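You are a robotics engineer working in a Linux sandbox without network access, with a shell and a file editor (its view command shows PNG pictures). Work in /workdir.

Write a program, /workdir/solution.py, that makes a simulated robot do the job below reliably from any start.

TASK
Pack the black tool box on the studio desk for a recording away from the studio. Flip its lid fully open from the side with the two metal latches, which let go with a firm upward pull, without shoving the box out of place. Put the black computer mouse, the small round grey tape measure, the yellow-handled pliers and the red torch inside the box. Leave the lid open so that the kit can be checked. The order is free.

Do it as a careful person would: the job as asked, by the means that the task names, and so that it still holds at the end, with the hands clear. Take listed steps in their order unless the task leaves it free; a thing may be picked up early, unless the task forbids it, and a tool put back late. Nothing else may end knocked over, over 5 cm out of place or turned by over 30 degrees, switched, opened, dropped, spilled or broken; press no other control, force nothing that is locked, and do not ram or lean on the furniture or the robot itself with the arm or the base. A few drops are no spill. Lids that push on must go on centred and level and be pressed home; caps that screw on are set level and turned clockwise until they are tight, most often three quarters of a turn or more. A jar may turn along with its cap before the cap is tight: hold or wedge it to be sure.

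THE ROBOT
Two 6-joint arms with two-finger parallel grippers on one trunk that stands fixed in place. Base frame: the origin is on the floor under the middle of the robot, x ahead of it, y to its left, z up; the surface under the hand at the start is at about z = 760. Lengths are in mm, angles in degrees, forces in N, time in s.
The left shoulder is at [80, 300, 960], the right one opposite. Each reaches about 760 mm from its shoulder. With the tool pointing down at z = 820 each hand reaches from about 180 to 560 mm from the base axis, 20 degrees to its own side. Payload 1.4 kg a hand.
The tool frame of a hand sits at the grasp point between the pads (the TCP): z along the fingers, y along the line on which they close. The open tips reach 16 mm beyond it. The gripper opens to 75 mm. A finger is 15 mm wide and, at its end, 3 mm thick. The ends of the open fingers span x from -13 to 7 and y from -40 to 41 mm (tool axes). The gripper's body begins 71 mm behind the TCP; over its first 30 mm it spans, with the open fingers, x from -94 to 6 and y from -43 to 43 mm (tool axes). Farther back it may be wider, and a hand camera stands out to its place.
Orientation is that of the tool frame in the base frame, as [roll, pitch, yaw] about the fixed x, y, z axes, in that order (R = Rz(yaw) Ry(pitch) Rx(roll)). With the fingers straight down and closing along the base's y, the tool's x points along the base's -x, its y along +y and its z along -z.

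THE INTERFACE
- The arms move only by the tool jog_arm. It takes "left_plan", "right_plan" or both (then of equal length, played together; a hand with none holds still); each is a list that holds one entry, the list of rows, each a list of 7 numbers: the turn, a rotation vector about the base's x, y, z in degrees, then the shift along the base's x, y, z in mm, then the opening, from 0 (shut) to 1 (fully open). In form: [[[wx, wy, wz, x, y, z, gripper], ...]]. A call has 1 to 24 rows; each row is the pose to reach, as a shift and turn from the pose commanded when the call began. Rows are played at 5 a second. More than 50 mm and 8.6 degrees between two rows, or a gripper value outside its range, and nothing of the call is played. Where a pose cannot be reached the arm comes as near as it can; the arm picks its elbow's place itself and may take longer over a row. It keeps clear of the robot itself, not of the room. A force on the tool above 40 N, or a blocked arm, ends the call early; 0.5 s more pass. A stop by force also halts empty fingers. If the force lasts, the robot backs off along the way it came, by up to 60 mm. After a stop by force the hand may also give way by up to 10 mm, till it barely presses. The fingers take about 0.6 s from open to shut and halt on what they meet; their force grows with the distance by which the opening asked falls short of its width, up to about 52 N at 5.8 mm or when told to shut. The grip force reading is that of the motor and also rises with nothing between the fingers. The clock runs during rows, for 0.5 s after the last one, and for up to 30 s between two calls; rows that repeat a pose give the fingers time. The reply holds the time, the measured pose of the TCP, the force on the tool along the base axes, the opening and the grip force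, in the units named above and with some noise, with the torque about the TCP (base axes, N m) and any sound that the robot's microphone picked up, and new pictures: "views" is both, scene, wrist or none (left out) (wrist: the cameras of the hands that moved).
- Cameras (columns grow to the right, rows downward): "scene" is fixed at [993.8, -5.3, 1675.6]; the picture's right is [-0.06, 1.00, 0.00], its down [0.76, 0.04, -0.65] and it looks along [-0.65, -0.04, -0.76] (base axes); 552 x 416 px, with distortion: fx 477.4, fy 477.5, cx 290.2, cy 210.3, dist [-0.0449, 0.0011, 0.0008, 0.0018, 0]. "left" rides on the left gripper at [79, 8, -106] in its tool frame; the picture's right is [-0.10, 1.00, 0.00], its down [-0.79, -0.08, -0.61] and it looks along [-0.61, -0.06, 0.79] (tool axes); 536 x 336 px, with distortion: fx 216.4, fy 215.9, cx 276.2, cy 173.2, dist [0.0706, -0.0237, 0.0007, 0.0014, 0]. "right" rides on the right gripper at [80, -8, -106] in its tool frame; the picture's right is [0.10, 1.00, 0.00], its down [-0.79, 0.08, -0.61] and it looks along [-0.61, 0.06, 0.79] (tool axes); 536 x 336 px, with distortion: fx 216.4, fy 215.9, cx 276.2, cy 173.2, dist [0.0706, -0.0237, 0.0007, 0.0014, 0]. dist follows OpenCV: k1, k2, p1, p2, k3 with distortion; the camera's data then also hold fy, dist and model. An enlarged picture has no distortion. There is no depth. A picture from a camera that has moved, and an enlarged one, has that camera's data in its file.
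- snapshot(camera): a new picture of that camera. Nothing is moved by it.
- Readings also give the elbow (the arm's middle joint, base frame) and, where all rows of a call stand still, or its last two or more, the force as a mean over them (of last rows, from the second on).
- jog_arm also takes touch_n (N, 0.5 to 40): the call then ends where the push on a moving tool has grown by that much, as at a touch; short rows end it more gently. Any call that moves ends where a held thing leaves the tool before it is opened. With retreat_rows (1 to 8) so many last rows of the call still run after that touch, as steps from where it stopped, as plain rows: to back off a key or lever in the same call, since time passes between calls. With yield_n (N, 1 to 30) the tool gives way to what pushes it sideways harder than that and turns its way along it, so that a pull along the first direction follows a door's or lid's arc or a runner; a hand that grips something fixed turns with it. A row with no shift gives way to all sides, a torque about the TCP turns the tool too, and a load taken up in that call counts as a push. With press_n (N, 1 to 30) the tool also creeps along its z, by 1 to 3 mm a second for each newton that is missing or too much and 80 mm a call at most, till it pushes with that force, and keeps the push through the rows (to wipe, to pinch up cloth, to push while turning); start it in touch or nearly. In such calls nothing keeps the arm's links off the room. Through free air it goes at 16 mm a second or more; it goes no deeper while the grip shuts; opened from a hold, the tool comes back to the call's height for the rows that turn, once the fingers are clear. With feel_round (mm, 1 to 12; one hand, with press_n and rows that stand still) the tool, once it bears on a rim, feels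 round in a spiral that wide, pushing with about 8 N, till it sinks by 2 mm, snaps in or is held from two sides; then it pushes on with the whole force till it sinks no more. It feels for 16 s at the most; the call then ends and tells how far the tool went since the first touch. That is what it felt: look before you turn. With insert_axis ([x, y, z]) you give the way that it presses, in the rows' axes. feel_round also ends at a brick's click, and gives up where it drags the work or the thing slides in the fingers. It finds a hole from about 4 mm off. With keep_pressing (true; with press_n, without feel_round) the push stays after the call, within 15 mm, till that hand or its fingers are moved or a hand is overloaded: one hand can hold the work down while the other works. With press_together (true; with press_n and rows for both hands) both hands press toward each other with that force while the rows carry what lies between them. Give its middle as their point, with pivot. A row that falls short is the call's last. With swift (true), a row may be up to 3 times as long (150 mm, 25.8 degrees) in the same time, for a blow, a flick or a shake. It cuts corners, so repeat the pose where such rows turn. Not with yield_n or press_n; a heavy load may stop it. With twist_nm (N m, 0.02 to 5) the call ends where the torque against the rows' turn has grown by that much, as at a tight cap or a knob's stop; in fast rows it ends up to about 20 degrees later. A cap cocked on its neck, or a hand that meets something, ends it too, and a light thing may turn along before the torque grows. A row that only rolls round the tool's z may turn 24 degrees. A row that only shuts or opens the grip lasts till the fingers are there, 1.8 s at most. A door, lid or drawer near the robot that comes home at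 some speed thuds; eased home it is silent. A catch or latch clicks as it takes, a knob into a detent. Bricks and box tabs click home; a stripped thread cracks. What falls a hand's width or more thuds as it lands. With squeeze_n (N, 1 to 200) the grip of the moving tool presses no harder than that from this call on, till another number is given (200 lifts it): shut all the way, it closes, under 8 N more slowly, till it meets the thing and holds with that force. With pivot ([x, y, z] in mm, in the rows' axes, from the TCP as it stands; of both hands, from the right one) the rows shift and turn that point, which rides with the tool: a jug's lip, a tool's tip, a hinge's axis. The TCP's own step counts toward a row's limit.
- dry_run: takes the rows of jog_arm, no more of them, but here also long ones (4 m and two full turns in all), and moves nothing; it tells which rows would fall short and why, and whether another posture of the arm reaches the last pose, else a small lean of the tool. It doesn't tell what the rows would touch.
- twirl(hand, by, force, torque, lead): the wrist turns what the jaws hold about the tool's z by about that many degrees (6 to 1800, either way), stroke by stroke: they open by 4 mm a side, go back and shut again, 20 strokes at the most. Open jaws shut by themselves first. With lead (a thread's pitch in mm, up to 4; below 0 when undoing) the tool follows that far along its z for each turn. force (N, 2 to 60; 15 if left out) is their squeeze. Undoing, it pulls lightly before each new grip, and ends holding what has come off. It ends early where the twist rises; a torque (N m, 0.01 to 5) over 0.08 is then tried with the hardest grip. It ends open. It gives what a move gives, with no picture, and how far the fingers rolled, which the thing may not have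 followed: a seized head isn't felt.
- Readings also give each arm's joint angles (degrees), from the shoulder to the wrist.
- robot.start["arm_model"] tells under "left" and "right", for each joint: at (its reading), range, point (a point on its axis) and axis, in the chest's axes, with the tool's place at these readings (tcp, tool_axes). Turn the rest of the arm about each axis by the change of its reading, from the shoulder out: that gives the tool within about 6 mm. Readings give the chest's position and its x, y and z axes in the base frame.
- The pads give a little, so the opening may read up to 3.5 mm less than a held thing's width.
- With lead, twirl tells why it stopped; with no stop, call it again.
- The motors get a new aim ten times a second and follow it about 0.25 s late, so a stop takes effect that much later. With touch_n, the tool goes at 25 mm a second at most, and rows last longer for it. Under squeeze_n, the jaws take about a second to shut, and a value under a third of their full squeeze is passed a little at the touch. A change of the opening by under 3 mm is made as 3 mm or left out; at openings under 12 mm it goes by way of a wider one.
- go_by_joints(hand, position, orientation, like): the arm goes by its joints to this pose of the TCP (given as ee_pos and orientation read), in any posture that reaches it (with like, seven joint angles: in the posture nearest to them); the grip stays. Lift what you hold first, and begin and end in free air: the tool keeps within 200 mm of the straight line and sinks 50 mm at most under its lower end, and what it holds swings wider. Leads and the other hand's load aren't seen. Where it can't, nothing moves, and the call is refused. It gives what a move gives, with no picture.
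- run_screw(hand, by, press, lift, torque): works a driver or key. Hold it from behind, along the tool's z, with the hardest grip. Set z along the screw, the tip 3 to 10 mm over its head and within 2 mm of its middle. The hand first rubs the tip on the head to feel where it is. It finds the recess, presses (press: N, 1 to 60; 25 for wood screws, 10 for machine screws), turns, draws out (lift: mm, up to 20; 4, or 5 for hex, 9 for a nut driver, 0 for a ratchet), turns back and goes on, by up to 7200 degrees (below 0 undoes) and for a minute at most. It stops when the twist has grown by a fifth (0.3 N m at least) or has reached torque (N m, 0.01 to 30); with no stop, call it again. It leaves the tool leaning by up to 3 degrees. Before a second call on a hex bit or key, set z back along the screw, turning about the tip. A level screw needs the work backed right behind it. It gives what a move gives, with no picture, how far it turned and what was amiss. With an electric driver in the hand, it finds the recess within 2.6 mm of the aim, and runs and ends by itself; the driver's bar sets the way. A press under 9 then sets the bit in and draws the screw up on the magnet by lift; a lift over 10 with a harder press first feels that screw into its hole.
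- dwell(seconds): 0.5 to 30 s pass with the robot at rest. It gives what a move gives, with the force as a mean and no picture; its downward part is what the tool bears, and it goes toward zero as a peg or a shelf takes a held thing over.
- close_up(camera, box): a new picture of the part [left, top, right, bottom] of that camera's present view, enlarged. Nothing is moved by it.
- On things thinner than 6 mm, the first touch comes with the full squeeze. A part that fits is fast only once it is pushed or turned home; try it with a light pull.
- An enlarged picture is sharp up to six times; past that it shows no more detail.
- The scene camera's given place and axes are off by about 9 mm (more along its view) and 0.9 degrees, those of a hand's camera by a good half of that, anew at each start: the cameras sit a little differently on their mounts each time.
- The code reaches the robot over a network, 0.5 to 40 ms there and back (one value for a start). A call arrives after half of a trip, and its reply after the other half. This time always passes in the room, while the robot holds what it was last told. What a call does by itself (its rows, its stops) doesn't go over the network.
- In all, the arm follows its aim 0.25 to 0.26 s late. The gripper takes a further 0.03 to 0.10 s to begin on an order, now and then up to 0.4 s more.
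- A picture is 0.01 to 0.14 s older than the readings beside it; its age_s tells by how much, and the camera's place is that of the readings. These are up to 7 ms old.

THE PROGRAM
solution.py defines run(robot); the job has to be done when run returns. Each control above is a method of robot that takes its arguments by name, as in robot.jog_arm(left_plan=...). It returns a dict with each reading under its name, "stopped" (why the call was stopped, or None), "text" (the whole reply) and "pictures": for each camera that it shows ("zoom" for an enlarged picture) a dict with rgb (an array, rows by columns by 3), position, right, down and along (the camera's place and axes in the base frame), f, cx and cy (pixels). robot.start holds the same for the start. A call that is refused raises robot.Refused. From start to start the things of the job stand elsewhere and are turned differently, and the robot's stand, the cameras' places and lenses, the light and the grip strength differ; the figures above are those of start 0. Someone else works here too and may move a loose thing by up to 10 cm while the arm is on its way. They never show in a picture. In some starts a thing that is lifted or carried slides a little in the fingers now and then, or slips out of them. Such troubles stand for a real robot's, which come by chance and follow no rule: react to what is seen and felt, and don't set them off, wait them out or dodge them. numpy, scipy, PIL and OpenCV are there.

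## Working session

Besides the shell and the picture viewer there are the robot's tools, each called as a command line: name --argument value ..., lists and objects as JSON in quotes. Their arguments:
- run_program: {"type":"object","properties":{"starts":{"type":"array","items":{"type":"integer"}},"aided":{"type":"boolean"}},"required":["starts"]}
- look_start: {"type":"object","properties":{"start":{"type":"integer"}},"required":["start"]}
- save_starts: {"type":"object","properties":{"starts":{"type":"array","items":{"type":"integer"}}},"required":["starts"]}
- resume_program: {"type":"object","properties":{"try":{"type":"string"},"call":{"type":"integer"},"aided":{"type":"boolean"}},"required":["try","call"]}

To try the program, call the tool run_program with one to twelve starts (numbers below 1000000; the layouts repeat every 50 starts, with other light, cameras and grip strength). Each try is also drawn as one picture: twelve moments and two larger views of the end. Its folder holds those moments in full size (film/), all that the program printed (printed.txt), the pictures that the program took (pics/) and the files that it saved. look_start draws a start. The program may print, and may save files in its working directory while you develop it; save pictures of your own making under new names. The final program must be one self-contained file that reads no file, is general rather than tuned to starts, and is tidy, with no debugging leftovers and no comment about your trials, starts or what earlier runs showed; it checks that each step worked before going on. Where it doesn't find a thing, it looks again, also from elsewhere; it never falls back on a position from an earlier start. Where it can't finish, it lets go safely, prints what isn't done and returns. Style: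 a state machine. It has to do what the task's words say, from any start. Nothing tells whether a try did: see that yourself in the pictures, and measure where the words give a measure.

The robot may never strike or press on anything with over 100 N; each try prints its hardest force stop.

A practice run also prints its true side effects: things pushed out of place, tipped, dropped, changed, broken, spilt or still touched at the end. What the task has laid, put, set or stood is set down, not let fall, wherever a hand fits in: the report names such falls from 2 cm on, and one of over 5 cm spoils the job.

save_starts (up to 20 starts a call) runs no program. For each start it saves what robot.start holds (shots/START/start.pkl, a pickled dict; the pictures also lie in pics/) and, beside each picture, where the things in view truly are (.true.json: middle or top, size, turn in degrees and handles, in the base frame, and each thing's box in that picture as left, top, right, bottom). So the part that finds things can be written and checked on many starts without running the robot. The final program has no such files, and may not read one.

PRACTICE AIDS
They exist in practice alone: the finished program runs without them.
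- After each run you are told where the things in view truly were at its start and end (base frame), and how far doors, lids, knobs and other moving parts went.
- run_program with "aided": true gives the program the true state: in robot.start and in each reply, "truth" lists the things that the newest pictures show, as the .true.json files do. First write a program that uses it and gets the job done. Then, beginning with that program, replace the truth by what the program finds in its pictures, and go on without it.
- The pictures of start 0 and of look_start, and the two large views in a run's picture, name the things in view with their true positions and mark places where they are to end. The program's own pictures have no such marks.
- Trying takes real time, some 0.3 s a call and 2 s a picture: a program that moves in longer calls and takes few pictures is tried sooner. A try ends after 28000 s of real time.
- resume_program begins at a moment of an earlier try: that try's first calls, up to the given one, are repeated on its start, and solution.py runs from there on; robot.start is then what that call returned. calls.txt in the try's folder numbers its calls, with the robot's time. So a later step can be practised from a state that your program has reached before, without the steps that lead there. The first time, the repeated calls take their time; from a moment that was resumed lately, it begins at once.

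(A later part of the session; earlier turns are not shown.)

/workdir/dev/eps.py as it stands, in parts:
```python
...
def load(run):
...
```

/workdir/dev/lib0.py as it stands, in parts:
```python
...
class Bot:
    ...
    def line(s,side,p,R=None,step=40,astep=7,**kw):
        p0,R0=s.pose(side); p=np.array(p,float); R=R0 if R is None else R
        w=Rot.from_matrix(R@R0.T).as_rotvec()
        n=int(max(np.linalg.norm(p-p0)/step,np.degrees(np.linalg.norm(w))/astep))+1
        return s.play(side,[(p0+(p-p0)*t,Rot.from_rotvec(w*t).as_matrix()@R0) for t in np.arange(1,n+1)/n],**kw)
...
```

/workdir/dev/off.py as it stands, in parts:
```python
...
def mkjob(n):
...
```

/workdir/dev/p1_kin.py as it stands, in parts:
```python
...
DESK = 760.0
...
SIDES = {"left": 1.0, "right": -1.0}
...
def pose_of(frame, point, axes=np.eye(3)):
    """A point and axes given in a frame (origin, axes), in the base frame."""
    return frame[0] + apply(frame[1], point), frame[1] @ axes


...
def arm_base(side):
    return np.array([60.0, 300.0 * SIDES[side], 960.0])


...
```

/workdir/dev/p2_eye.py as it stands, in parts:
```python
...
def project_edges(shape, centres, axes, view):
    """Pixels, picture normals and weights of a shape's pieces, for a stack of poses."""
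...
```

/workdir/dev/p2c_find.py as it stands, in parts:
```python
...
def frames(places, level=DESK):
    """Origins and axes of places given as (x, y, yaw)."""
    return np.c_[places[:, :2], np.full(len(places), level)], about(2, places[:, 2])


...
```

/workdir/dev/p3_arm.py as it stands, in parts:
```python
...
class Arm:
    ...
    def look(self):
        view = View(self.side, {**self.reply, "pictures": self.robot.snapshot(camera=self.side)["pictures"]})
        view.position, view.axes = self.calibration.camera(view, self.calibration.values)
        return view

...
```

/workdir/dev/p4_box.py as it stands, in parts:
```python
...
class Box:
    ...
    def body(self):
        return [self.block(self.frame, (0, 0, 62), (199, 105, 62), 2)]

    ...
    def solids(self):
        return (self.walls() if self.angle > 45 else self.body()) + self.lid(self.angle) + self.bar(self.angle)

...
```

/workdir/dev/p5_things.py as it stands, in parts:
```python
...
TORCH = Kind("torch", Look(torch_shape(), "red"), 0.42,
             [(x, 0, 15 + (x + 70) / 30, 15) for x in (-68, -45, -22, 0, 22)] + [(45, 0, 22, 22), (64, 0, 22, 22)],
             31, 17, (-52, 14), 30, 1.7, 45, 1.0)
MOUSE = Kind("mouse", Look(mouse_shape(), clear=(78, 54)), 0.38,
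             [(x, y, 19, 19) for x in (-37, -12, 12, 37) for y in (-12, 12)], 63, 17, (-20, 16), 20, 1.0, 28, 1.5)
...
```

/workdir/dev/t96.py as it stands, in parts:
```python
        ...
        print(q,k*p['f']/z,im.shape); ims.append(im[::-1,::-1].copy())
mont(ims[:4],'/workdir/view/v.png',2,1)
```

run_program --starts '[85,72]' --aided true

```text
start 85: the program ran to its end; ended at 605 s after 316 calls; force stops 0; side effects: none; picture: runs/064_start85/film.png
truly, at the start (base frame, mm): tool box lid middle [629.0, 76.0, 927.0], turned to -0.0 degrees (shut 0.0, open 105.0); computer mouse middle [553.0, -197.0, 779.0], turned 98.0 degrees; tool box middle [630.0, 76.0, 821.0], turned -87.0 degrees; tape measure middle [447.0, 184.0, 793.0], turned 38.0 degrees; pliers middle [286.0, -306.0, 768.0], turned 147.0 degrees; torch middle [290.0, 42.0, 782.0], turned 50.0 degrees; notepad middle [430.0, 480.0, 764.0], turned -90.0 degrees; tumbler middle [540.0, -460.0, 806.0], turned -90.0 degrees; water bottle middle [640.0, 440.0, 866.0], turned -90.0 degrees; lid middle [640.0, 440.0, 970.0], turned -90.0 degrees; mug middle [570.0, -580.0, 807.0], turned -30.0 degrees; controller stop key middle [720.0, -302.0, 794.0], slid to -0.0 (shut 0.0, open 3.0); controller play key middle [720.0, -268.0, 794.0], slid to -0.0 (shut 0.0, open 3.0); controller undo key middle [720.0, -336.0, 794.0], slid to -0.0 (shut 0.0, open 3.0); controller record key middle [720.0, -234.0, 794.0], slid to -0.0 (shut 0.0, open 3.0); controller bounce key middle [720.0, -370.0, 794.0], slid to -0.0 (shut 0.0, open 3.0)
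truly, at the end (base frame, mm): tool box lid middle [791.0, 89.0, 977.0], turned to 105.0 degrees (shut 0.0, open 105.0); computer mouse middle [668.0, -16.0, 795.0], turned 14.0 degrees; tool box middle [617.0, 73.0, 821.0], turned -85.0 degrees; tape measure middle [605.0, -9.0, 798.0], turned -80.0 degrees; pliers middle [673.0, 22.0, 772.0], turned 104.0 degrees; torch middle [613.0, 136.0, 786.0], turned -88.0 degrees; notepad middle [430.0, 480.0, 764.0], turned -90.0 degrees; lid middle [640.0, 440.0, 970.0], turned -90.0 degrees; tumbler middle [540.0, -460.0, 806.0], turned -90.0 degrees; mug middle [570.0, -580.0, 807.0], turned -30.0 degrees; water bottle middle [640.0, 440.0, 866.0], turned -90.0 degrees
truly, parts that move: tool box lid turns from 0 (shut) to 105 (open) degrees: -0 at the start, -0 to 105 on the way, 105 at the end; controller stop key slides from 0 (shut) to 3 (open) mm: -0 at the start, -0 to -0 on the way, -0 at the end; controller play key slides from 0 (shut) to 3 (open) mm: -0 at the start, -0 to -0 on the way, -0 at the end; controller undo key slides from 0 (shut) to 3 (open) mm: -0 at the start, -0 to -0 on the way, -0 at the end; controller record key slides from 0 (shut) to 3 (open) mm: -0 at the start, -0 to -0 on the way, -0 at the end; controller bounce key slides from 0 (shut) to 3 (open) mm: -0 at the start, -0 to -0 on the way, -0 at the end; controller arm key slides from 0 (shut) to 3 (open) mm: -0 at the start, -0 to -0 on the way, -0 at the end; interface mute key slides from 0 (shut) to 3 (open) mm: -0 at the start, -0 to -0 on the way, -0 at the end
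  0.1 -360.1] 0.67 true z [-2. 17.] tilt 1 [ 6.1 11.4  0.9]
  hover [0.2 0.8 0.4] 0.58 rival [ 0.1 -0.1 -0. ] 0.59 true z [-2. 17.] tilt 1 [ 5.9 10.6  0.6]
  down [-0.6  1.1  1.8] dz -1.78 133.71
  grip 48.4 [-0.1  0.7  2.4]
  over 48.3 true z [137. 184.] tilt 33 
  set 48.3 [-0.4 -0.2  2. ] true z [ 8. 55.] tilt 33 
  left true z [ 2. 21.] tilt 1 [10.7 10.6  5.3]
  spot 2 True pliers [  3.9   1.9 364.6] 0.74 true z [ 2. 21.] tilt 1 [6.7 8.6 0.7]
torch Packing left [  0.1  -2.3  -7.6   5.3  90.  -55.7  -0.7  12.6  92.3  -3.4 -16.9] 20.91 loss 0.0 fall 1.61
  hover [-4.  -2.6 -0.3] 0.57 rival [-0.  0.  0.] 0.57 true z [ 0. 44.] tilt 0 [2.7 5.2 0.1]
  hover [2.6 1.  0.1] 0.5 rival [ 0.   0.1 -0. ] 0.5 true z [ 0. 44.] tilt 0 [ 0.1  4.1 -0. ]
  down [-0.2 -0.8  1.3] dz -1.21 100.95
  grip 29.0 [ 0.2 -0.2  1.5]
  over 29.0 true z [136. 189.] tilt 10 
  set 29.0 [-2.7  1.5 -0.7] true z [ 3. 55.] tilt 10 
  left true z [ 4. 48.] tilt 0 [-1.6  5.2  0.1]
  spot 2 True torch [ -0.4  -1.1 360.4] 0.62 true z [ 4. 48.] tilt 0 [-1.2  6.4 -0.3]
mouse Packing right [  0.3   8.6   9.4   3.7  86.7  81.6  27.1  18.2 -83.3   5.2  37.3] 11.77 loss 0.0 fall 19.46
  hover [ 2.4 -0.3 -0.3] 0.46 rival [ 0.7 -0.1 -3.7] 0.44 true z [ 0. 38.] tilt 0 [1.7 6.3 0.6]
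  hover [-1.2  2.  -0.9] 0.5 rival [ -50.3   -4.8 -179.5] 0.39 true z [ 0. 38.] tilt 0 [2.9 4.2 1.5]
  down [ 1.  -2.   2.3] dz -2.72 53.15
  grip 60.6 [ 0.6 -2.6  3. ]
  over 57.4 true z [142. 209.] tilt 30 
  set 57.1 [-0.3  1.9  1.9] true z [ 8. 74.] tilt 30 
  left true z [ 4. 66.] tilt 18 [ 7.  -5.1  5.1]
  spot 2 True mouse [12.2  4.7  3.1] 0.41 true z [ 4. 66.] tilt 18 [-5.3 -9.8  2. ]
  spot 3 True mouse [ 12.9  -9.5 174.4] 0.4 true z [ 4. 66.] tilt 18 [  -5.9    4.4 -169.3]
tape measure Packing left [ -0.7 -25.   -1.5   0.1  89.7  86.5 -18.1   4.  -72.5  55.5  -3.5] 18.6 loss 0.0 fall 6.2
  hover [ 0.3 -2.   3.2] 0.33 rival [   1.3   -0.6 -187.9] 0.35 true z [ 0. 67.] tilt 1 [ -1.9   5.5 175.2]
  hover [0.5 2.5 1.8] 0.26 rival [ 5.2  0.8 -5.5] 0.3 true z [ 0. 67.] tilt 1 [ -2.3   1.9 175.2]
  down [ 1.6 -0.2 -1.5] dz 2.08 111.62
  grip 31.8 [ 0.8 -0.1  0.6]
  over 31.8 true z [114. 200.] tilt 79 
  set 31.8 [-1.   0.1  2.2] true z [ 3. 87.] tilt 81 
  left true z [-5. 81.] tilt 103 [-10.2  43.2 -28.3]
  spot 2 True tape measure [ -8.5  36.9 331.4] 0.44 true z [-5. 81.] tilt 103 [-1.7  6.4  0.2]
== 309 finish t 582
box fit [-2.   2.   1.4] 104.8 0.35 0.24
== 316 done t 605
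The kit is in the box and the lid is open.

start 72: the program ran to its end; ended at 642 s after 346 calls; force stops 0; side effects: none; picture: runs/064_start72/film.png
truly, at the start (base frame, mm): tool box lid middle [560.0, -15.0, 927.0], turned to -0.0 degrees (shut 0.0, open 105.0); computer mouse middle [543.0, -310.0, 779.0], turned -28.0 degrees; tool box middle [560.0, -16.0, 821.0], turned -179.0 degrees; tape measure middle [375.0, 254.0, 793.0], turned 89.0 degrees; pliers middle [396.0, -360.0, 768.0], turned 45.0 degrees; torch middle [306.0, -151.0, 782.0], turned 82.0 degrees; notepad middle [480.0, 480.0, 764.0], turned -90.0 degrees; tumbler middle [590.0, -460.0, 806.0], turned -90.0 degrees; water bottle middle [690.0, 440.0, 866.0], turned -90.0 degrees; lid middle [690.0, 440.0, 970.0], turned -90.0 degrees; mug middle [620.0, -580.0, 807.0], turned -30.0 degrees; controller stop key middle [770.0, -302.0, 794.0], slid to -0.0 (shut 0.0, open 3.0); controller play key middle [770.0, -268.0, 794.0], slid to -0.0 (shut 0.0, open 3.0); controller undo key middle [770.0, -336.0, 794.0], slid to -0.0 (shut 0.0, open 3.0); controller record key middle [770.0, -234.0, 794.0], slid to -0.0 (shut 0.0, open 3.0); controller bounce key middle [770.0, -370.0, 794.0], slid to -0.0 (shut 0.0, open 3.0)
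truly, at the end (base frame, mm): tool box lid middle [567.0, -165.0, 977.0], turned to 105.0 degrees (shut 0.0, open 105.0); computer mouse middle [620.0, 36.0, 796.0], turned -102.0 degrees; tool box middle [566.0, 10.0, 821.0], turned -180.0 degrees; tape measure middle [430.0, -5.0, 797.0], turned 178.0 degrees; pliers middle [567.0, 14.0, 772.0], turned 14.0 degrees; torch middle [548.0, -13.0, 794.0], turned 154.0 degrees; notepad middle [480.0, 480.0, 764.0], turned -90.0 degrees; tumbler middle [590.0, -460.0, 806.0], turned -90.0 degrees; lid middle [690.0, 440.0, 970.0], turned -90.0 degrees; mug middle [620.0, -580.0, 807.0], turned -30.0 degrees
truly, parts that move: tool box lid turns from 0 (shut) to 105 (open) degrees: -0 at the start, -0 to 105 on the way, 105 at the end; controller stop key slides from 0 (shut) to 3 (open) mm: -0 at the start, -0 to -0 on the way, -0 at the end; controller play key slides from 0 (shut) to 3 (open) mm: -0 at the start, -0 to -0 on the way, -0 at the end; controller undo key slides from 0 (shut) to 3 (open) mm: -0 at the start, -0 to -0 on the way, -0 at the end; controller record key slides from 0 (shut) to 3 (open) mm: -0 at the start, -0 to -0 on the way, -0 at the end; controller bounce key slides from 0 (shut) to 3 (open) mm: -0 at the start, -0 to -0 on the way, -0 at the end; controller arm key slides from 0 (shut) to 3 (open) mm: -0 at the start, -0 to -0 on the way, -0 at the end; interface mute key slides from 0 (shut) to 3 (open) mm: -0 at the start, -0 to -0 on the way, -0 at the end
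z [ 0. 38.] tilt 0 [5.9 2.9 2.7]
  spot 3 False mouse [-0.  -0.  -6.9] 0.48 true z [ 0. 38.] tilt 0 [ 1.8  5.9 -4.4]
tape measure Packing left [ -0.5   9.8   0.2  -0.5  89.9 136.6  12.1  35.3  -1.6   9.8  -0.4] 23.53 loss 0.0 fall 0.12
  hover [-2.2 -1.  -3.3] 0.36 rival [  -0.1    0.  -180.1] 0.36 true z [ 0. 67.] tilt 1 [  -0.3    2.2 -178.7]
  hover [-2.5 10.8 -1.5] 0.31 rival [0.  0.  0.1] 0.31 true z [ 0. 67.] tilt 1 [   1.3   -9.1 -178.5]
  down [-0.2  3.2 -0.5] dz 0.57 120.19
  grip 31.9 [-0.2  1.2  1.1]
  over 31.9 true z [129. 197.] tilt 1 
  set 31.9 [-0.1  0.4  4.6] true z [ 4. 72.] tilt 1 
  left true z [ 4. 71.] tilt 1 [  3.6   3.5 179.6]
  spot 2 True tape measure [  4.1  -0.6 356.5] 0.42 true z [ 4. 71.] tilt 1 [  -0.5    4.1 -176.9]
  spot 3 True tape measure [  3.3  -0.8 174.1] 0.42 true z [ 4. 71.] tilt 1 [0.3 4.3 5.6]
torch Packing left [  0.4  40.5  14.3  -5.6  89.9 -19.7  19.3   6.5 -32.2  36.3   3.1] 16.23 loss 0.0 fall 8.86
  hover [  0.3 -14.    1.3] 0.47 rival [-1.5 -4.4  0.2] 0.5 true z [ 0. 44.] tilt 0 [ 4.6 35.5 -0.3]
  hover [ -2.7 -14.   -1. ] 0.41 rival [ 21.6 -88.8 180.3] 0.24 true z [ 0. 44.] tilt 0 [ 7.4 47.   0.8]
  down [-3.1  2.  -4.7] dz 5.91 94.37
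  grip 28.4 [-4.2  1.4 -2.2]
  over 28.4 true z [131. 193.] tilt 12 
  set 28.4 [ 0.5 -0.7  3.8] true z [ 7. 68.] tilt 12 
  left true z [ 0. 70.] tilt 34 [-29.3   9.3   6. ]
  spot 2 True torch [-20.3  -3.2   9.6] 0.56 true z [ 0. 70.] tilt 34 [-9.  12.5 -3.6]
mouse Packing right [ -0.3  31.8   6.4   0.5  89.8 -51.  -25.4  21.4  -8.3  43.6  13. ] 11.87 loss 0.0 fall 19.21
  hover [ 1.4  6.3 -2.3] 0.37 rival [ -3.1 107.1 -31. ] 0.47 true z [ 0. 38.] tilt 0 [ 0.4 -0.5 -2. ]
  hover [-10.9  -7.6   0.5] 0.32 rival [83.2 87.8 46.5] 0.43 true z [ 0. 38.] tilt 0 [12.1 10.6 -3.8]
  down [1.5 1.5 1.7] dz -2.09 67.82
  grip 60.6 [1.5 2.  2.3]
  over 60.3 true z [139. 200.] tilt 11 
  call 317 the right forearm leant on something, up to 6 N
  set 60.3 [ 2.8  3.9 16.8] true z [26. 91.] tilt 13 
  call 319 the right forearm leant on something, up to 7 N
  call 320 the right forearm leant on something, up to 7 N
  left true z [16. 56.] tilt 1 [-4.2  3.8 -0.9]
  spot 2 True mouse [ 8.1 -1.   4.3] 0.45 true z [16. 56.] tilt 1 [-12.3   4.7  -5.1]
  spot 3 True mouse [ 67.  -56.4 285.3] 0.41 true z [16. 56.] tilt 1 [-71.2  60.1  73.8]
== 334 finish t 606
box fit [5.6 3.2 0.6] 106.34 0.26 0.17
box fit [1.8 3.4 0.7] 106.35 0.32 0.22
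== 346 done t 642
The kit is in the box and the lid is open.
```

```bash
cd /workdir; head -32 runs/064_start85/printed.txt | cut -c1-190; echo; head -62 runs/064_start72/printed.txt | cut -c1-190; cat /tmp/s1.txt /tmp/s2.txt | cut -c1-200
```

```text
== 0 survey t 0
matches 954 box [629.2  72.   92.5] 0.57
brink 227.22 -4.0
pliers [ 280.6 -317.3  507.2] 0.81 [ 5.4 11.3 -0.2]
torch [291.3  39.4  50.2] 0.75 [-1.3  2.6 -0.2]
mouse [ 549.  -203.   187.7] 0.58 [4.  6.  0.3]
tape measure [448.6 180.6 219.5] 0.65 [ -1.6   3.4 178.5]
== 48 unlatch t 85
lift left 8 [  0.6 -16.3  23.6  35.3 -11.8] -3 Flick [  6.1 -19.7  -2.2 -52.6] 6
  call 68 STOP row 5 (left hand): the held thing left the tool
unlatch: the carry bar is not in the hand
== 68 recover t 151
  adrift left [-0.7 -1.1 -7.6]
  adrift right [-0.9 -0.4 -2.9]
box fit [-11.3  -2.2   2.3] 1.06 0.39 0
== 81 unlatch t 169
lift left 8 [  1.  -18.1  19.3  31.5 -22.6] 3 Flick [  1.4 -23.3  -1.9 -52.1] 7
100 set back [-3.4 -1.   0. ] latched False | lid 2.1 z 1 8 box [  2.1 -11.2] 2.0
box fit [ 2.7 -1.3 -0.3] 1.16 0.38 0.21
== 108 open_lid t 227
lift left 14 [-0.8 35.9 21.6 41.9 -6.1] 10 (array([ 5. , 47.9, -7. ,  1.3, -6.8, 13.9, 88.3]), 13)
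126 lifted 18.1 [-2.   6.4  7.1] | lid 17.4 z 1 64 box [  2.1 -11.2] 2.0
129 under [-1.   0.9 11.6] | lid 18.0 z 1 66 box [  2.1 -11.2] 2.0
133 left | lid 16.5 z 1 61 box [  2.1 -11.2] 2.0
136 pushed [ 2.2 -3.8 25.8] | lid 105.0 z 1 199 box [  2.  -13.2] 2.0
box fit [-4.8  0.1 -1.9] 102.51 0.33 0.24
145 end | lid 105.0 z 1 199 box [  2.2 -13.2] 2.0
pliers Packing right [  0.3  -5.7   2.1   7.   90.   55.5  30.2  31.7 -84.5  -9.3  35.7] 17.21 loss 0.0 fall 15.0
  hover [-0.7 -0.1 -1.2] 0.67 rival [   0.1    0.1 -360.1] 0.67 true z [-2. 17.] tilt 1 [ 6.1 11.4  0.9]
  hover [0.2 0.8 0.4] 0.58 rival [ 0.1 -0.1 -0. ] 0.59 true z [-2. 17.] tilt 1 [ 5.9 10.6  0.6]
  down [-0.6  1.1  1.8] dz -1.78 133.71
  grip 48.4 [-0.1  0.7  2.4]

== 0 survey t 0
matches 1110 box [559.9 -20.2 181.1] 0.63
brink 277.22 -4.0
pliers [ 384.3 -359.5   44. ] 0.79 [11.7 -0.5  1. ]
torch [ 303.8 -153.8   81.7] 0.77 [2.2 2.8 0.3]
mouse [ 541.2 -315.8   73.3] 0.6 [  1.8   5.8 -11.3]
tape measure [377.5 252.8 271. ] 0.63 [ -2.5   1.2 178. ]
== 48 unlatch t 84
lift right 18 [ 0.1 41.  14.7  1.3 14.1] 13 Flick [ -11.6    2.9   -0.2 -107.2] 11
97 blow 0 width 19.1 | lid 28.3 z 1 101 box [ -5.8 -26.8] -1.0
114 set back [ 5.4 23.6  0.5] latched False | lid 2.3 z 1 9 box [ -6.7 -24.8] -1.0
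box fit [-0.6  4.2 -3.7] 3.08 0.4 0.14
== 121 open_lid t 232
lift right 103 [ 0.2 36.9 -7.7  6.4  3.5] 15 None
134 lifted 22.0 [-2.6 -4.1  2.5] | lid 99.3 z 1 204 box [ -5.1 -26.2] -1.0
139 left | lid 105.0 z 1 199 box [ -5.1 -26.2] -1.0
box fit [-2.9 -3.   2.6] 104.22 0.35 0.21
144 end | lid 105.0 z 1 199 box [ -5.6 -26.1] -1.0
pliers Packing right [-0.7 29.9  0.  -4.3 90.  13.9 -9.5  8.8 13.8 30.   0. ] 22.39 loss 0.0 fall 0.07
  hover [-1.6 -1.7  0.5] 0.58 rival [  0.3  -0.2 359.6] 0.58 true z [-2. 17.] tilt 1 [13.3  1.2  0.4]
  hover [0.2 0.4 0. ] 0.45 rival [4.9 5.5 0.7] 0.4 true z [-2. 17.] tilt 1 [13.1  0.8  0.4]
  down [4.  3.2 0.1] dz -2.0 131.17
  grip 51.3 [4.3 3.  0.1]
  over 51.3 true z [132. 153.] tilt 2 
  set 51.3 [-1.5  0.6  3.2] true z [ 3. 22.] tilt 1 
  left true z [ 2. 21.] tilt 1 [10.1 -0.3 -0.3]
  spot 2 True pliers [ 7.   2.1 -0.7] 0.62 true z [ 2. 21.] tilt 1 [ 3.2 -2.3  0.3]
torch Packing left [  0.8  27.8  15.3   4.3  89.7  -8.9  51.9  22.1  -1.9  28.  -23.3] 20.97 loss 0.0 fall 1.11
  hover [ 2.4 -0.3  0.1] 0.46 rival [ -3.5 -26.7   0.5] 0.59 true z [ 0. 44.] tilt 0 [-0.2  3.1  0.1]
== 189 find t 365
  spot 2 False torch [ -2.8 -18.7  -0.7] 0.58 true z [ 0. 44.] tilt 0 [ 5.  21.5  0.9]
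mouse Packing right [ -0.4  34.2  -5.3  -1.3  89.5  -4.6 -14.5  20.9   6.4  36.    1.9] 15.05 loss 0.0 fall 15.7
  hover [-0.1  8.4  1.9] 0.3 rival [ -2.6 102.1 -44.2] 0.49 true z [ 0. 38.] tilt 0 [  1.9  -2.6 -13.2]
== 202 find t 395
  spot 2 False mouse [ -4.1   3.  -13.9] 0.42 true z [ 0. 38.] tilt 0 [5.9 2.9 2.7]
  spot 3 False mouse [-0.  -0.  -6.9] 0.48 true z [ 0. 38.] tilt 0 [ 1.8  5.9 -4.4]
tape measure Packing left [ -0.5   9.8   0.2  -0.5  89.9 136.6  12.1  35.3  -1.6   9.8  -0.4] 23.53 loss 0.0 fall 0.12
  hover [-2.2 -1.  -3.3] 0.36 rival [  -0.1    0.  -180.1] 0.36 true z [ 0. 67.] tilt 1 [  -0.3    2.2 -178.7]
  hover [-2.5 10.8 -1.5] 0.31 rival [0.  0.  0.1] 0.31 true z [ 0. 67.] tilt 1 [   1.3   -9.1 -178.5]
  down [-0.2  3.2 -0.5] dz 0.57 120.19
  grip 31.9 [-0.2  1.2  1.1]
  over 31.9 true z [129. 197.] tilt 1 
  set 31.9 [-0.1  0.4  4.6] true z [ 4. 72.] tilt 1 
  left true z [ 4. 71.] tilt 1 [  3.6   3.5 179.6]
  spot 2 True tape measure [  4.1  -0.6 356.5] 0.42 true z [ 4. 71.] tilt 1 [  -0.5    4.1 -176.9]
  spot 3 True tape measure [  3.3  -0.8 174.1] 0.42 true z [ 4. 71.] tilt 1 [0.3 4.3 5.6]
torch Packing left [  0.4  40.5  14.3  -5.6  89.9 -19.7  19.3   6.5 -32.2  36.3   3.1] 16.23 loss 0.0 fall 8.86
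  hover [  0.3 -14.    1.3] 0.47 rival [-1.5 -4.4  0.2] 0.5 true z [ 0. 44.] tilt 0 [ 4.6 35.5 -0.3]
  hover [ -2.7 -14.   -1. ] 0.41 rival [ 21.6 -88.8 180.3] 0.24 true z [ 0. 44.] tilt 0 [ 7.4 47.   0.8]
  down [-3.1  2.  -4.7] dz 5.91 94.37
  grip 28.4 [-4.2  1.4 -2.2]
  over 28.4 true z [131. 193.] tilt 12 
  set 28.4 [ 0.5 -0.7  3.8] true z [ 7. 68.] tilt 12 
  left true z [ 0. 70.] tilt 34 [-29.3   9.3   6. ]
  spot 2 True torch [-20.3  -3.2   9.6] 0.56 true z [ 0. 70.] tilt 34 [-9.  12.5 -3.6]
mouse Packing right [ -0.3  31.8   6.4   0.5  89.8 -51.  -25.4  21.4  -8.3  43.6  13. ] 11.87 loss 0.0 fall 19.21
  hover [ 1.4  6.3 -2.3] 0.37 rival [ -3.1 107.1 -31. ] 0.47 true z [ 0. 38.] tilt 0 [ 0.4 -0.5 -2. ]
  hover [-10.9  -7.6   0.5] 0.32 rival [83.2 87.8 46.5] 0.43 true z [ 0. 38.] tilt 0 [12.1 10.6 -3.8]
  down [1.5 1.5 1.7] dz -2.09 67.82
  grip 60.6 [1.5 2.  2.3]
  over 60.3 true z [139. 200.] tilt 11 
  call 317 the right forearm leant on something, up to 6 N
 3 B ta:l17 m18> | [K 17 8 lid15] pl:r16 m13 f9 s23 | to:r2 m8> | to:l12 m11 f0 s2 | mo:r16 m17> | mo:l19 m18 f2 s12 | ta:l20 m17 f0 s1 |   186s
 5 B ta:l15 m14> | [K 17 5 lid14] pl:l20 m19 f0 s0 | to:l19 m18 f0 s4 | mo:r8 m12 f20 s14 | ta:l17 m18 f7 s15 |   90s
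 7 B [K 17 8 lid14] pl:r-8 m12 f33 s24 | to:r-14 m5 f33 s49 | mo:r-4 m12 f32 s46 | ta:r0 m11 f27 s7 |   99s
13 B [K 17 8 lid13] pl:r-2 m7 f22 s26 | to:r1 m11 f27 s22 | mo:r4 m12 f25 s42 | ta:r9 m13 f21 s22 |   84s
15 B ta:l17 m18> | [K 17 8 lid15] pl:r21 m18 f4 s11 | to:r18 m13 f4 s33 | mo:r11 m12 f14 s19 | ta:r14 m18 f14 s10 |   85s
19 B ta:l14 m12> | [K 17 8 lid15] pl:r22 m19 f2 s7 | to:r15 m16 f14 s8 | mo:r11 m12 f13 s8 | ta:r13 m12 f14 s7 |   97s
23 B [K 17 8 lid15] pl:r12 m11 f13 s34 | to:r11 m12 f11 s42 | mo:r14 m18> | mo:r5 m13 f24 s38 | ta:r4 m10 f9 s24 |   196s
24 B ta:l16 m18> | [K 17 8 lid14] to:r-17 m8 f41 s62 | mo:r-2 m12 f33 s61 | ta:r-2 m11 f34 s11 | pl':r18 m19> | pl':l-19 m5 f32 s28 |   150s
28 B [K 15 8 lid11] pl:r-9 m5 f22 s40 | to:r-3 m11 f31 s33 | mo:r-6 m6 f26 s27 | ta:l18 m18> | ta:r3 m12 f31 s23 |   89s
32 B [K 17 8 lid15] pl:r-9 m5 f29 s18 | to:r-10 m8 f30 s30 | mo:r-1 m12 f33 s18 | ta:l11 m15> | ta:r6 m13 f25 s14 |   173s
33 B ta'':l-10 m3> | [K 17 8 lid16] pl:r10 m9> | pl:l19 m17 f0 s0 | to:l18 m16 f3 s27 | mo:r2 m12 f27 s25 | ta'':l20 m18 f0 s0 |   182s
34 B ta:l10 m10> | [K 17 8 lid16] pl:r10 m11> | pl:l12 m12 f6 s3 | to:l9 m12 f13 s11 | mo:r-1 m13 f33 s60 | ta:l17 m17 f5 s11 |   157s
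37 B [K 17 8 lid16] pl:r19 m18> | pl:l21 m18 f0 s0 | to:l19 m17 f2 s14 | mo:r17 m18> | mo:l15 m18 f14 s2 | ta:l14 m17 f8 s75 |   115s
38 B ta:l12 m17> | [K 17 8 lid15] pl:r10 m10 f11 s19 | to:r8 m10 f15 s34 | mo:r5 m15 f26 s45 | ta:l10 m12 f6 s14 |   90s
41 B [K 17 8 lid16] pl:r18 m17> | pl:l21 m18 f0 s0 | to:l19 m18 f1 s8 | mo:r16 m17> | mo:l14 m17 f15 s6 | ta:l14 m12 f0 s0 |   94s
42 B [K 17 7 lid15] pl:r14 m15 f14 s34 | to:r11 m14 f18 s19 | mo:r6 m13 f25 s46 | ta:r4 m13 f19 s14 |   90s
46 B ta:l17 m18> | [K 17 8 lid16] pl:l19 m18 f0 s0 | to:l15 m18 f5 s14 | mo:r19 m18> | mo:l14 m18 f13 s4 | ta:l19 m17 f1 s6 |   122s
48 B [K 17 8 lid14] pl:r21 m18 f0 s0 | to:r19 m17 f5 s26 | mo:r13 m18 f16 s15 | ta:r8 m10 f0 s1 |   66s
49 B [K 17 8 lid16] pl:l-1 m16 f19 s14 | to:l4 m12 f17 s14 | mo:l-1 m14 f23 s20 | ta:l1 m16 f30 s64 |   126s
22 C [F 12 11 lid15] pl:r22 m23 f0 s0 | to:l20 m18 f2 s46 | mo:r15 m17 f14 s4 | ta:l23 m18 f1 s8 |   63s
30 C ta:l16 m18> | [F 16 13 lid16] pl:r23 m18 f0 s2 | to:r18 m12 f1 s7 | mo:r15 m15 f15 s14 | ta:l23 m18 f0 s0 |   165s
44 C [F 17 13 lid15] pl:r23 m18 f2 s7 | to:l20 m18 f0 s3 | mo:r16 m18 f17 s24 | ta''':l-31 m1> | ta''':l22 m18 f0 s0 |   161s
25 A [F 14 6 lid14] to:r21 m17 f3 s26 | mo:r19 m18 f5 s12 | ta:r22 m17 f1 s9 |  MISSING pliers 110s
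27 A [F 13 2 lid12] pl:l20 m18 f2 s8 | to:l21 m18 f0 s4 | mo:r10 m12 f15 s7 | ta:l19 m18 f0 s2 |   61s
35 A [F -5 -5 lid8] pl:r14 m14 f13 s39 | to:l20 m18 f1 s11 | mo:r9 m15 f23 s32 | ta:l13 m15 f12 s50 |   67s
 0 A [F 13 10 lid13] pl:r20 m18 f7 s21 | to:r22 m18 f6 s32 | mo:r16 m18 f18 s31 | ta:l22 m18 f0 s0 |   71s
 1 A [F 7 12 lid9] pl:r21 m18 f0 s0 | to:r21 m18 f1 s29 | mo:r16 m18 f14 s18 | ta:l20 m16 f0 s1 |   84s
 2 A [F 15 2 lid14] pl:r21 m18 f5 s14 | to:r22 m17 f5 s39 | mo:r12 m15 f19 s14 | ta:l16 m16 f0 s0 |   92s
 4 A [F 14 -1 lid15] pl:r23 m18 f0 s0 | to:l23 m18 f0 s5 | mo:r18 m18 f14 s5 | ta'''''':l-61 m-1> | ta'''''':l23 m18 f1 s7 |   367s
```

```bash
cd /workdir/dev; export OMP_NUM_THREADS=1 OPENBLAS_NUM_THREADS=1; cat t94.py | head -20; python3 - <<'E'
from off import *
import cv2
ims=[]
for n in (25,4,44,33,20,24):
    job=mkjob(n); im=np.full((480,640,3),255,np.uint8)
    P=lambda p:(int(320-p[1]*.55),int(470-p[0]*.55))
    for s in job.box.body():
        c=pose_of(job.box.frame,np.array([(-199,-105,0),(199,-105,0),(199,105,0),(-199,105,0)]))[0]; cv2.polylines(im,[np.array([P(p) for p in c])],True,(0,0,0),2); cv2.line(im,P(c[2]),P(c[3]),(0,0,255),3)
    for t in job.things:
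        b=t.solids()[0]
        for c,r in zip(b.centres,b.radii): cv2.circle(im,P(c),int(r*.55),{'p':(0,200,200),'to':(0,0,255),'m':(90,90,90),'ta':(255,0,0)}[t.kind.name[:2] if t.kind.name[0]=='t' else t.kind.name[0]],-1)
    for s in job.bystanders: cv2.circle(im,P(s.centre),int(s.radius*.55),(0,150,0),1)
    cv2.rectangle(im,P((178,445)),P((-78,-445)),(150,150,150),1)
    x=job.brink.centre[0]+500; cv2.line(im,P((x+30,600)),P((x-30,-600)),(200,0,200),1)
    for s in SIDES: cv2.circle(im,P(arm_base(s)),5,(0,0,0),-1); cv2.circle(im,P(arm_base(s)),int(560*.55),(200,200,200),1)
    cv2.putText(im,str(n),(10,30),0,1,(0,0,0),2); ims.append(im); print(n,job.box.place,[(t.kind.name[:2],t.place) for t in job.things])
cv2.imwrite('/workdir/view/v.png',np.vstack([np.hstack(ims[:3]),np.hstack(ims[3:])])[::1,::1])
E
```

```text
from off import *
for n in range(50):
    job=mkjob(n); print(n,typ(job),'box',job.box.place,*['%s %s'%(t.kind.name[:2],np.round(np.append(t.place[:2],wrap(t.place[2]))).astype(int)) for t in job.things])
25 [519.  65. -95.] [('pl', array([ 216., -258.,   88.])), ('to', array([ 273., -244.,  -90.])), ('mo', array([ 463., -347.,  -75.])), ('ta', array([ 215.,   -1., -151.]))]
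4 [446.  45. -93.] [('pl', array([ 421., -385.,  -14.])), ('to', array([ 260., -228.,   77.])), ('mo', array([ 438., -287.,   -9.])), ('ta', array([261.,  66., -42.]))]
44 [480.  91.  -3.] [('pl', array([ 280., -401.,   61.])), ('to', array([ 244., -170.,   37.])), ('mo', array([ 445., -259.,  218.])), ('ta', array([224.,  30.,  10.]))]
33 [501. 179.  97.] [('pl', array([ 300., -241.,  161.])), ('to', array([288.,  29., -87.])), ('mo', array([ 574., -139.,  154.])), ('ta', array([282., 283., -22.]))]
20 [598. 170.  88.] [('pl', array([ 454., -237., -141.])), ('to', array([396., -13., -87.])), ('mo', array([ 658., -110.,  -33.])), ('ta', array([ 435.,  231., -111.]))]
24 [599. 129.  90.] [('pl', array([ 327., -303.,  124.])), ('to', array([ 331., -132.,  -16.])), ('mo', array([ 496., -308.,   63.])), ('ta', array([369., 179., -61.]))]
```

View /workdir/view/v.png

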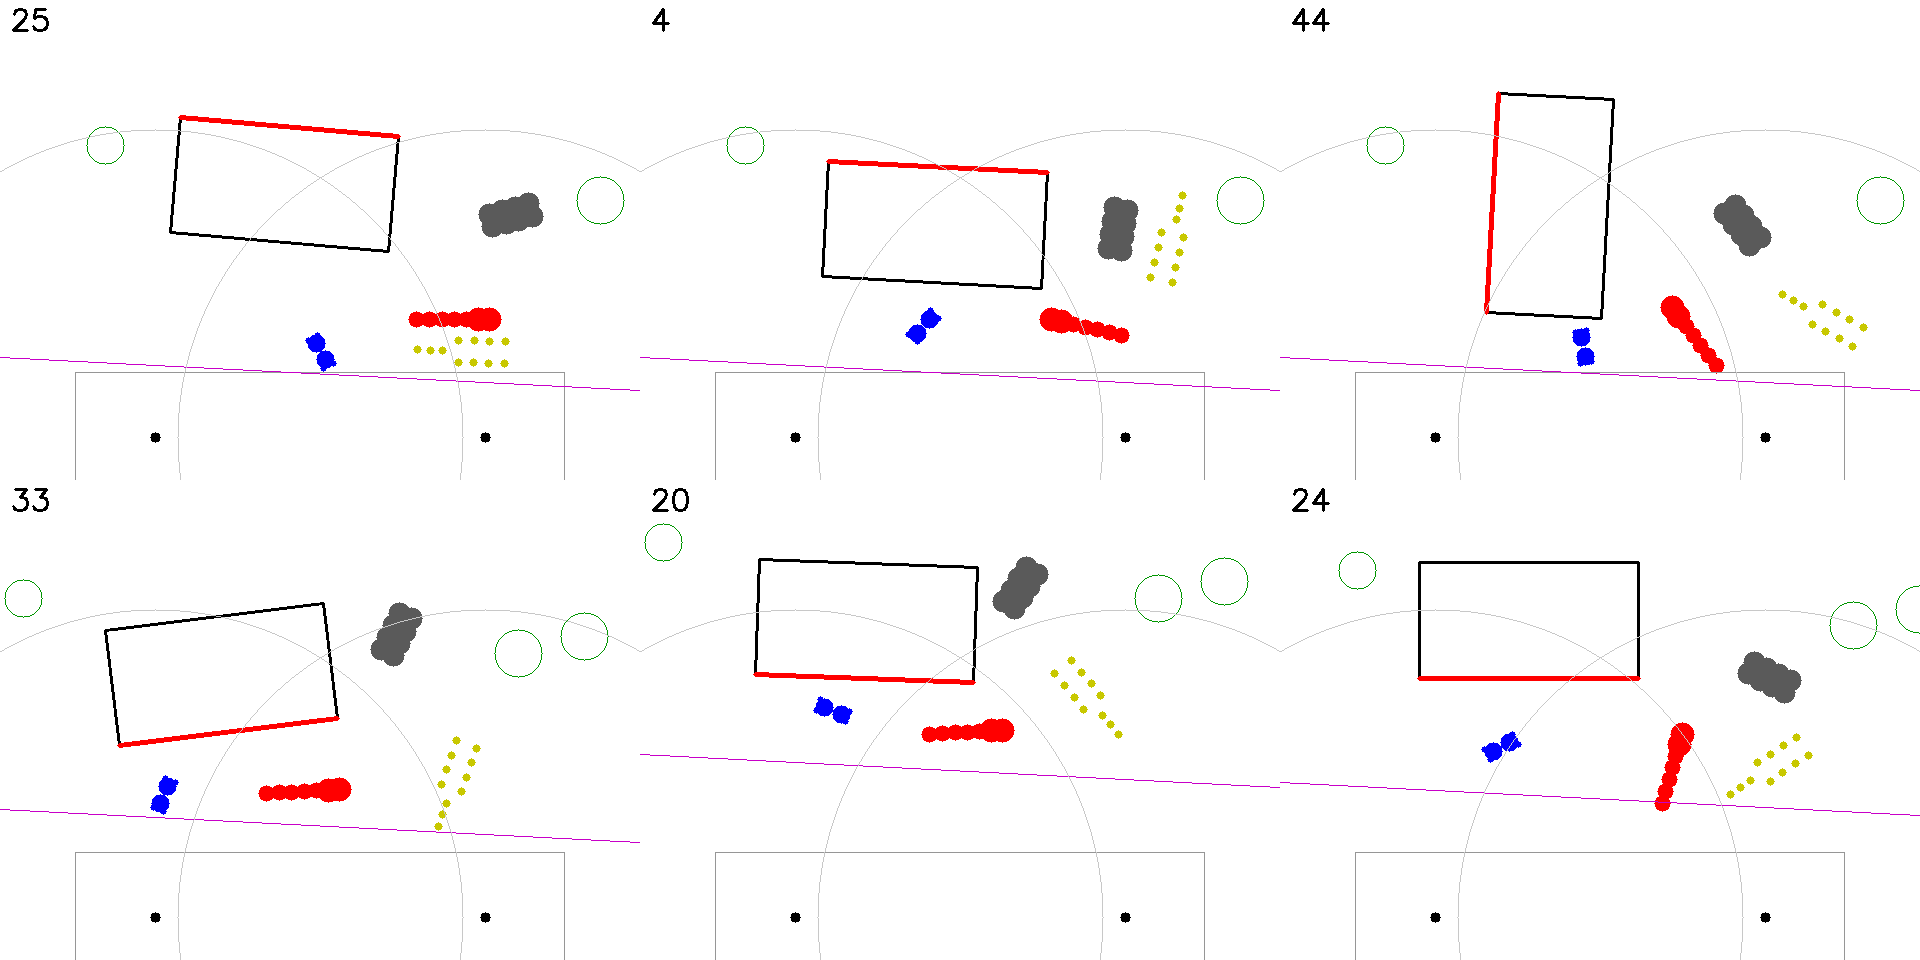

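```bash
cd /workdir/dev; export OMP_NUM_THREADS=1 OPENBLAS_NUM_THREADS=1; cat eps.py; python3 - <<'E'
import pickle,numpy as np,cv2
st,log=pickle.load(open('/workdir/runs/064_start72/log.pkl','rb'))
ims=[(i+1,c,p['rgb']) for i,(n,k,r) in enumerate(log) for c,p in r.get('pictures',{}).items() if n=='snapshot']
print([(i,c) for i,c,_ in ims if i>170])
E
```

```text
# episodes of hand-camera views from run logs
from off import *
import io
def load(run):
    st,log=pickle.load(open('../runs/%s/log.pkl'%run,'rb')); ck=pickle.load(open('../runs/%s/ckpt.pkl'%run,'rb'))
    def job(b):
        class U(pickle.Unpickler):
            def persistent_load(s,p): return None if p in('robot','view') else st if p=='reply' else globals()[p[6:]] if p.startswith('class:') else [f for f in FORMS if f[0].name==p[5:].split('#')[0]][0][int((p+'#0').split('#')[1])]
            def find_class(s,m,n): return globals()[n] if n in globals() and isinstance(globals()[n],type) else super().find_class(m,n)
        return U(io.BytesIO(b)).load()
    base=ck[0][0]; out=[]; T={t['name']:t for t in st.get('truth',[])}; reply=st
    cks=[(c[0],c[1],job(c[2])) for c in ck]
    for i,(n,kw,r) in enumerate(log):
        c=base+i+1; T={**T,**{t['name']:t for t in r.get('truth',[])}}
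        if n in('jog_arm','dwell'): reply=r
        if n=='snapshot' and kw['camera']!='scene':
            k=[x for x in cks if x[0]<c][-1]; J=k[2][0]; side=kw['camera']
            if k[1]=='survey': continue
            v=View(side,{**reply,'pictures':r['pictures']}); cal=J.arms[side].calibration; v.position,v.axes=cal.camera(v,cal.values)
            out.append(dict(call=c,ck=k[0],state=k[1],job=J,T0=k[2][2],T=T,view=v))
    return out
[(179, 'right'), (181, 'right'), (187, 'left'), (191, 'left'), (193, 'right'), (200, 'right'), (204, 'right'), (206, 'right'), (209, 'right'), (216, 'left'), (221, 'left'), (245, 'left'), (247, 'left'), (250, 'left'), (256, 'left'), (263, 'left'), (289, 'left'), (291, 'left'), (297, 'right'), (300, 'right'), (325, 'right'), (328, 'right'), (331, 'right'), (336, 'left'), (339, 'right'), (341, 'left'), (344, 'right')]
```

```bash
cd /workdir/dev; export OMP_NUM_THREADS=1 OPENBLAS_NUM_THREADS=1; cat > t100.py <<'E'
from eps import *
def draw(v,look,place,col,level=DESK,im=None,z=2):
    if im is None: im=cv2.resize((255*(v.rgb/255.)**.55).astype(np.uint8),None,fx=z,fy=z,interpolation=cv2.INTER_CUBIC)
    px,n,w=project_edges(look.shape,*frames(np.array([place],float),level),v)
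    for p,ww in zip(px[0],w[0]):
        if ww>0: cv2.circle(im,tuple(np.round((p+.5)*z).astype(int).tolist()),2,col,-1)
    return im
if __name__=='__main__':
    E={e['call']:e for e in load('064_start72')}; ims=[]
    for c,kind,pl in ((187,TORCH,(306,-154,82)),(191,TORCH,(306,-154,82)),(256,TORCH,(304,-154,82)),(263,TORCH,(304,-154,82)),(200,MOUSE,(541,-315,62)),(300,MOUSE,(541,-315,62))):
        ims.append(draw(E[c]['view'],kind.look,pl,(0,255,0))[:520,150:900])
    cv2.imwrite('/workdir/view/v.png',np.vstack([np.hstack(ims[i:i+2]) for i in (0,2,4)])[...,::-1])
E
python3 t100.py
```

```text
(no output)
```

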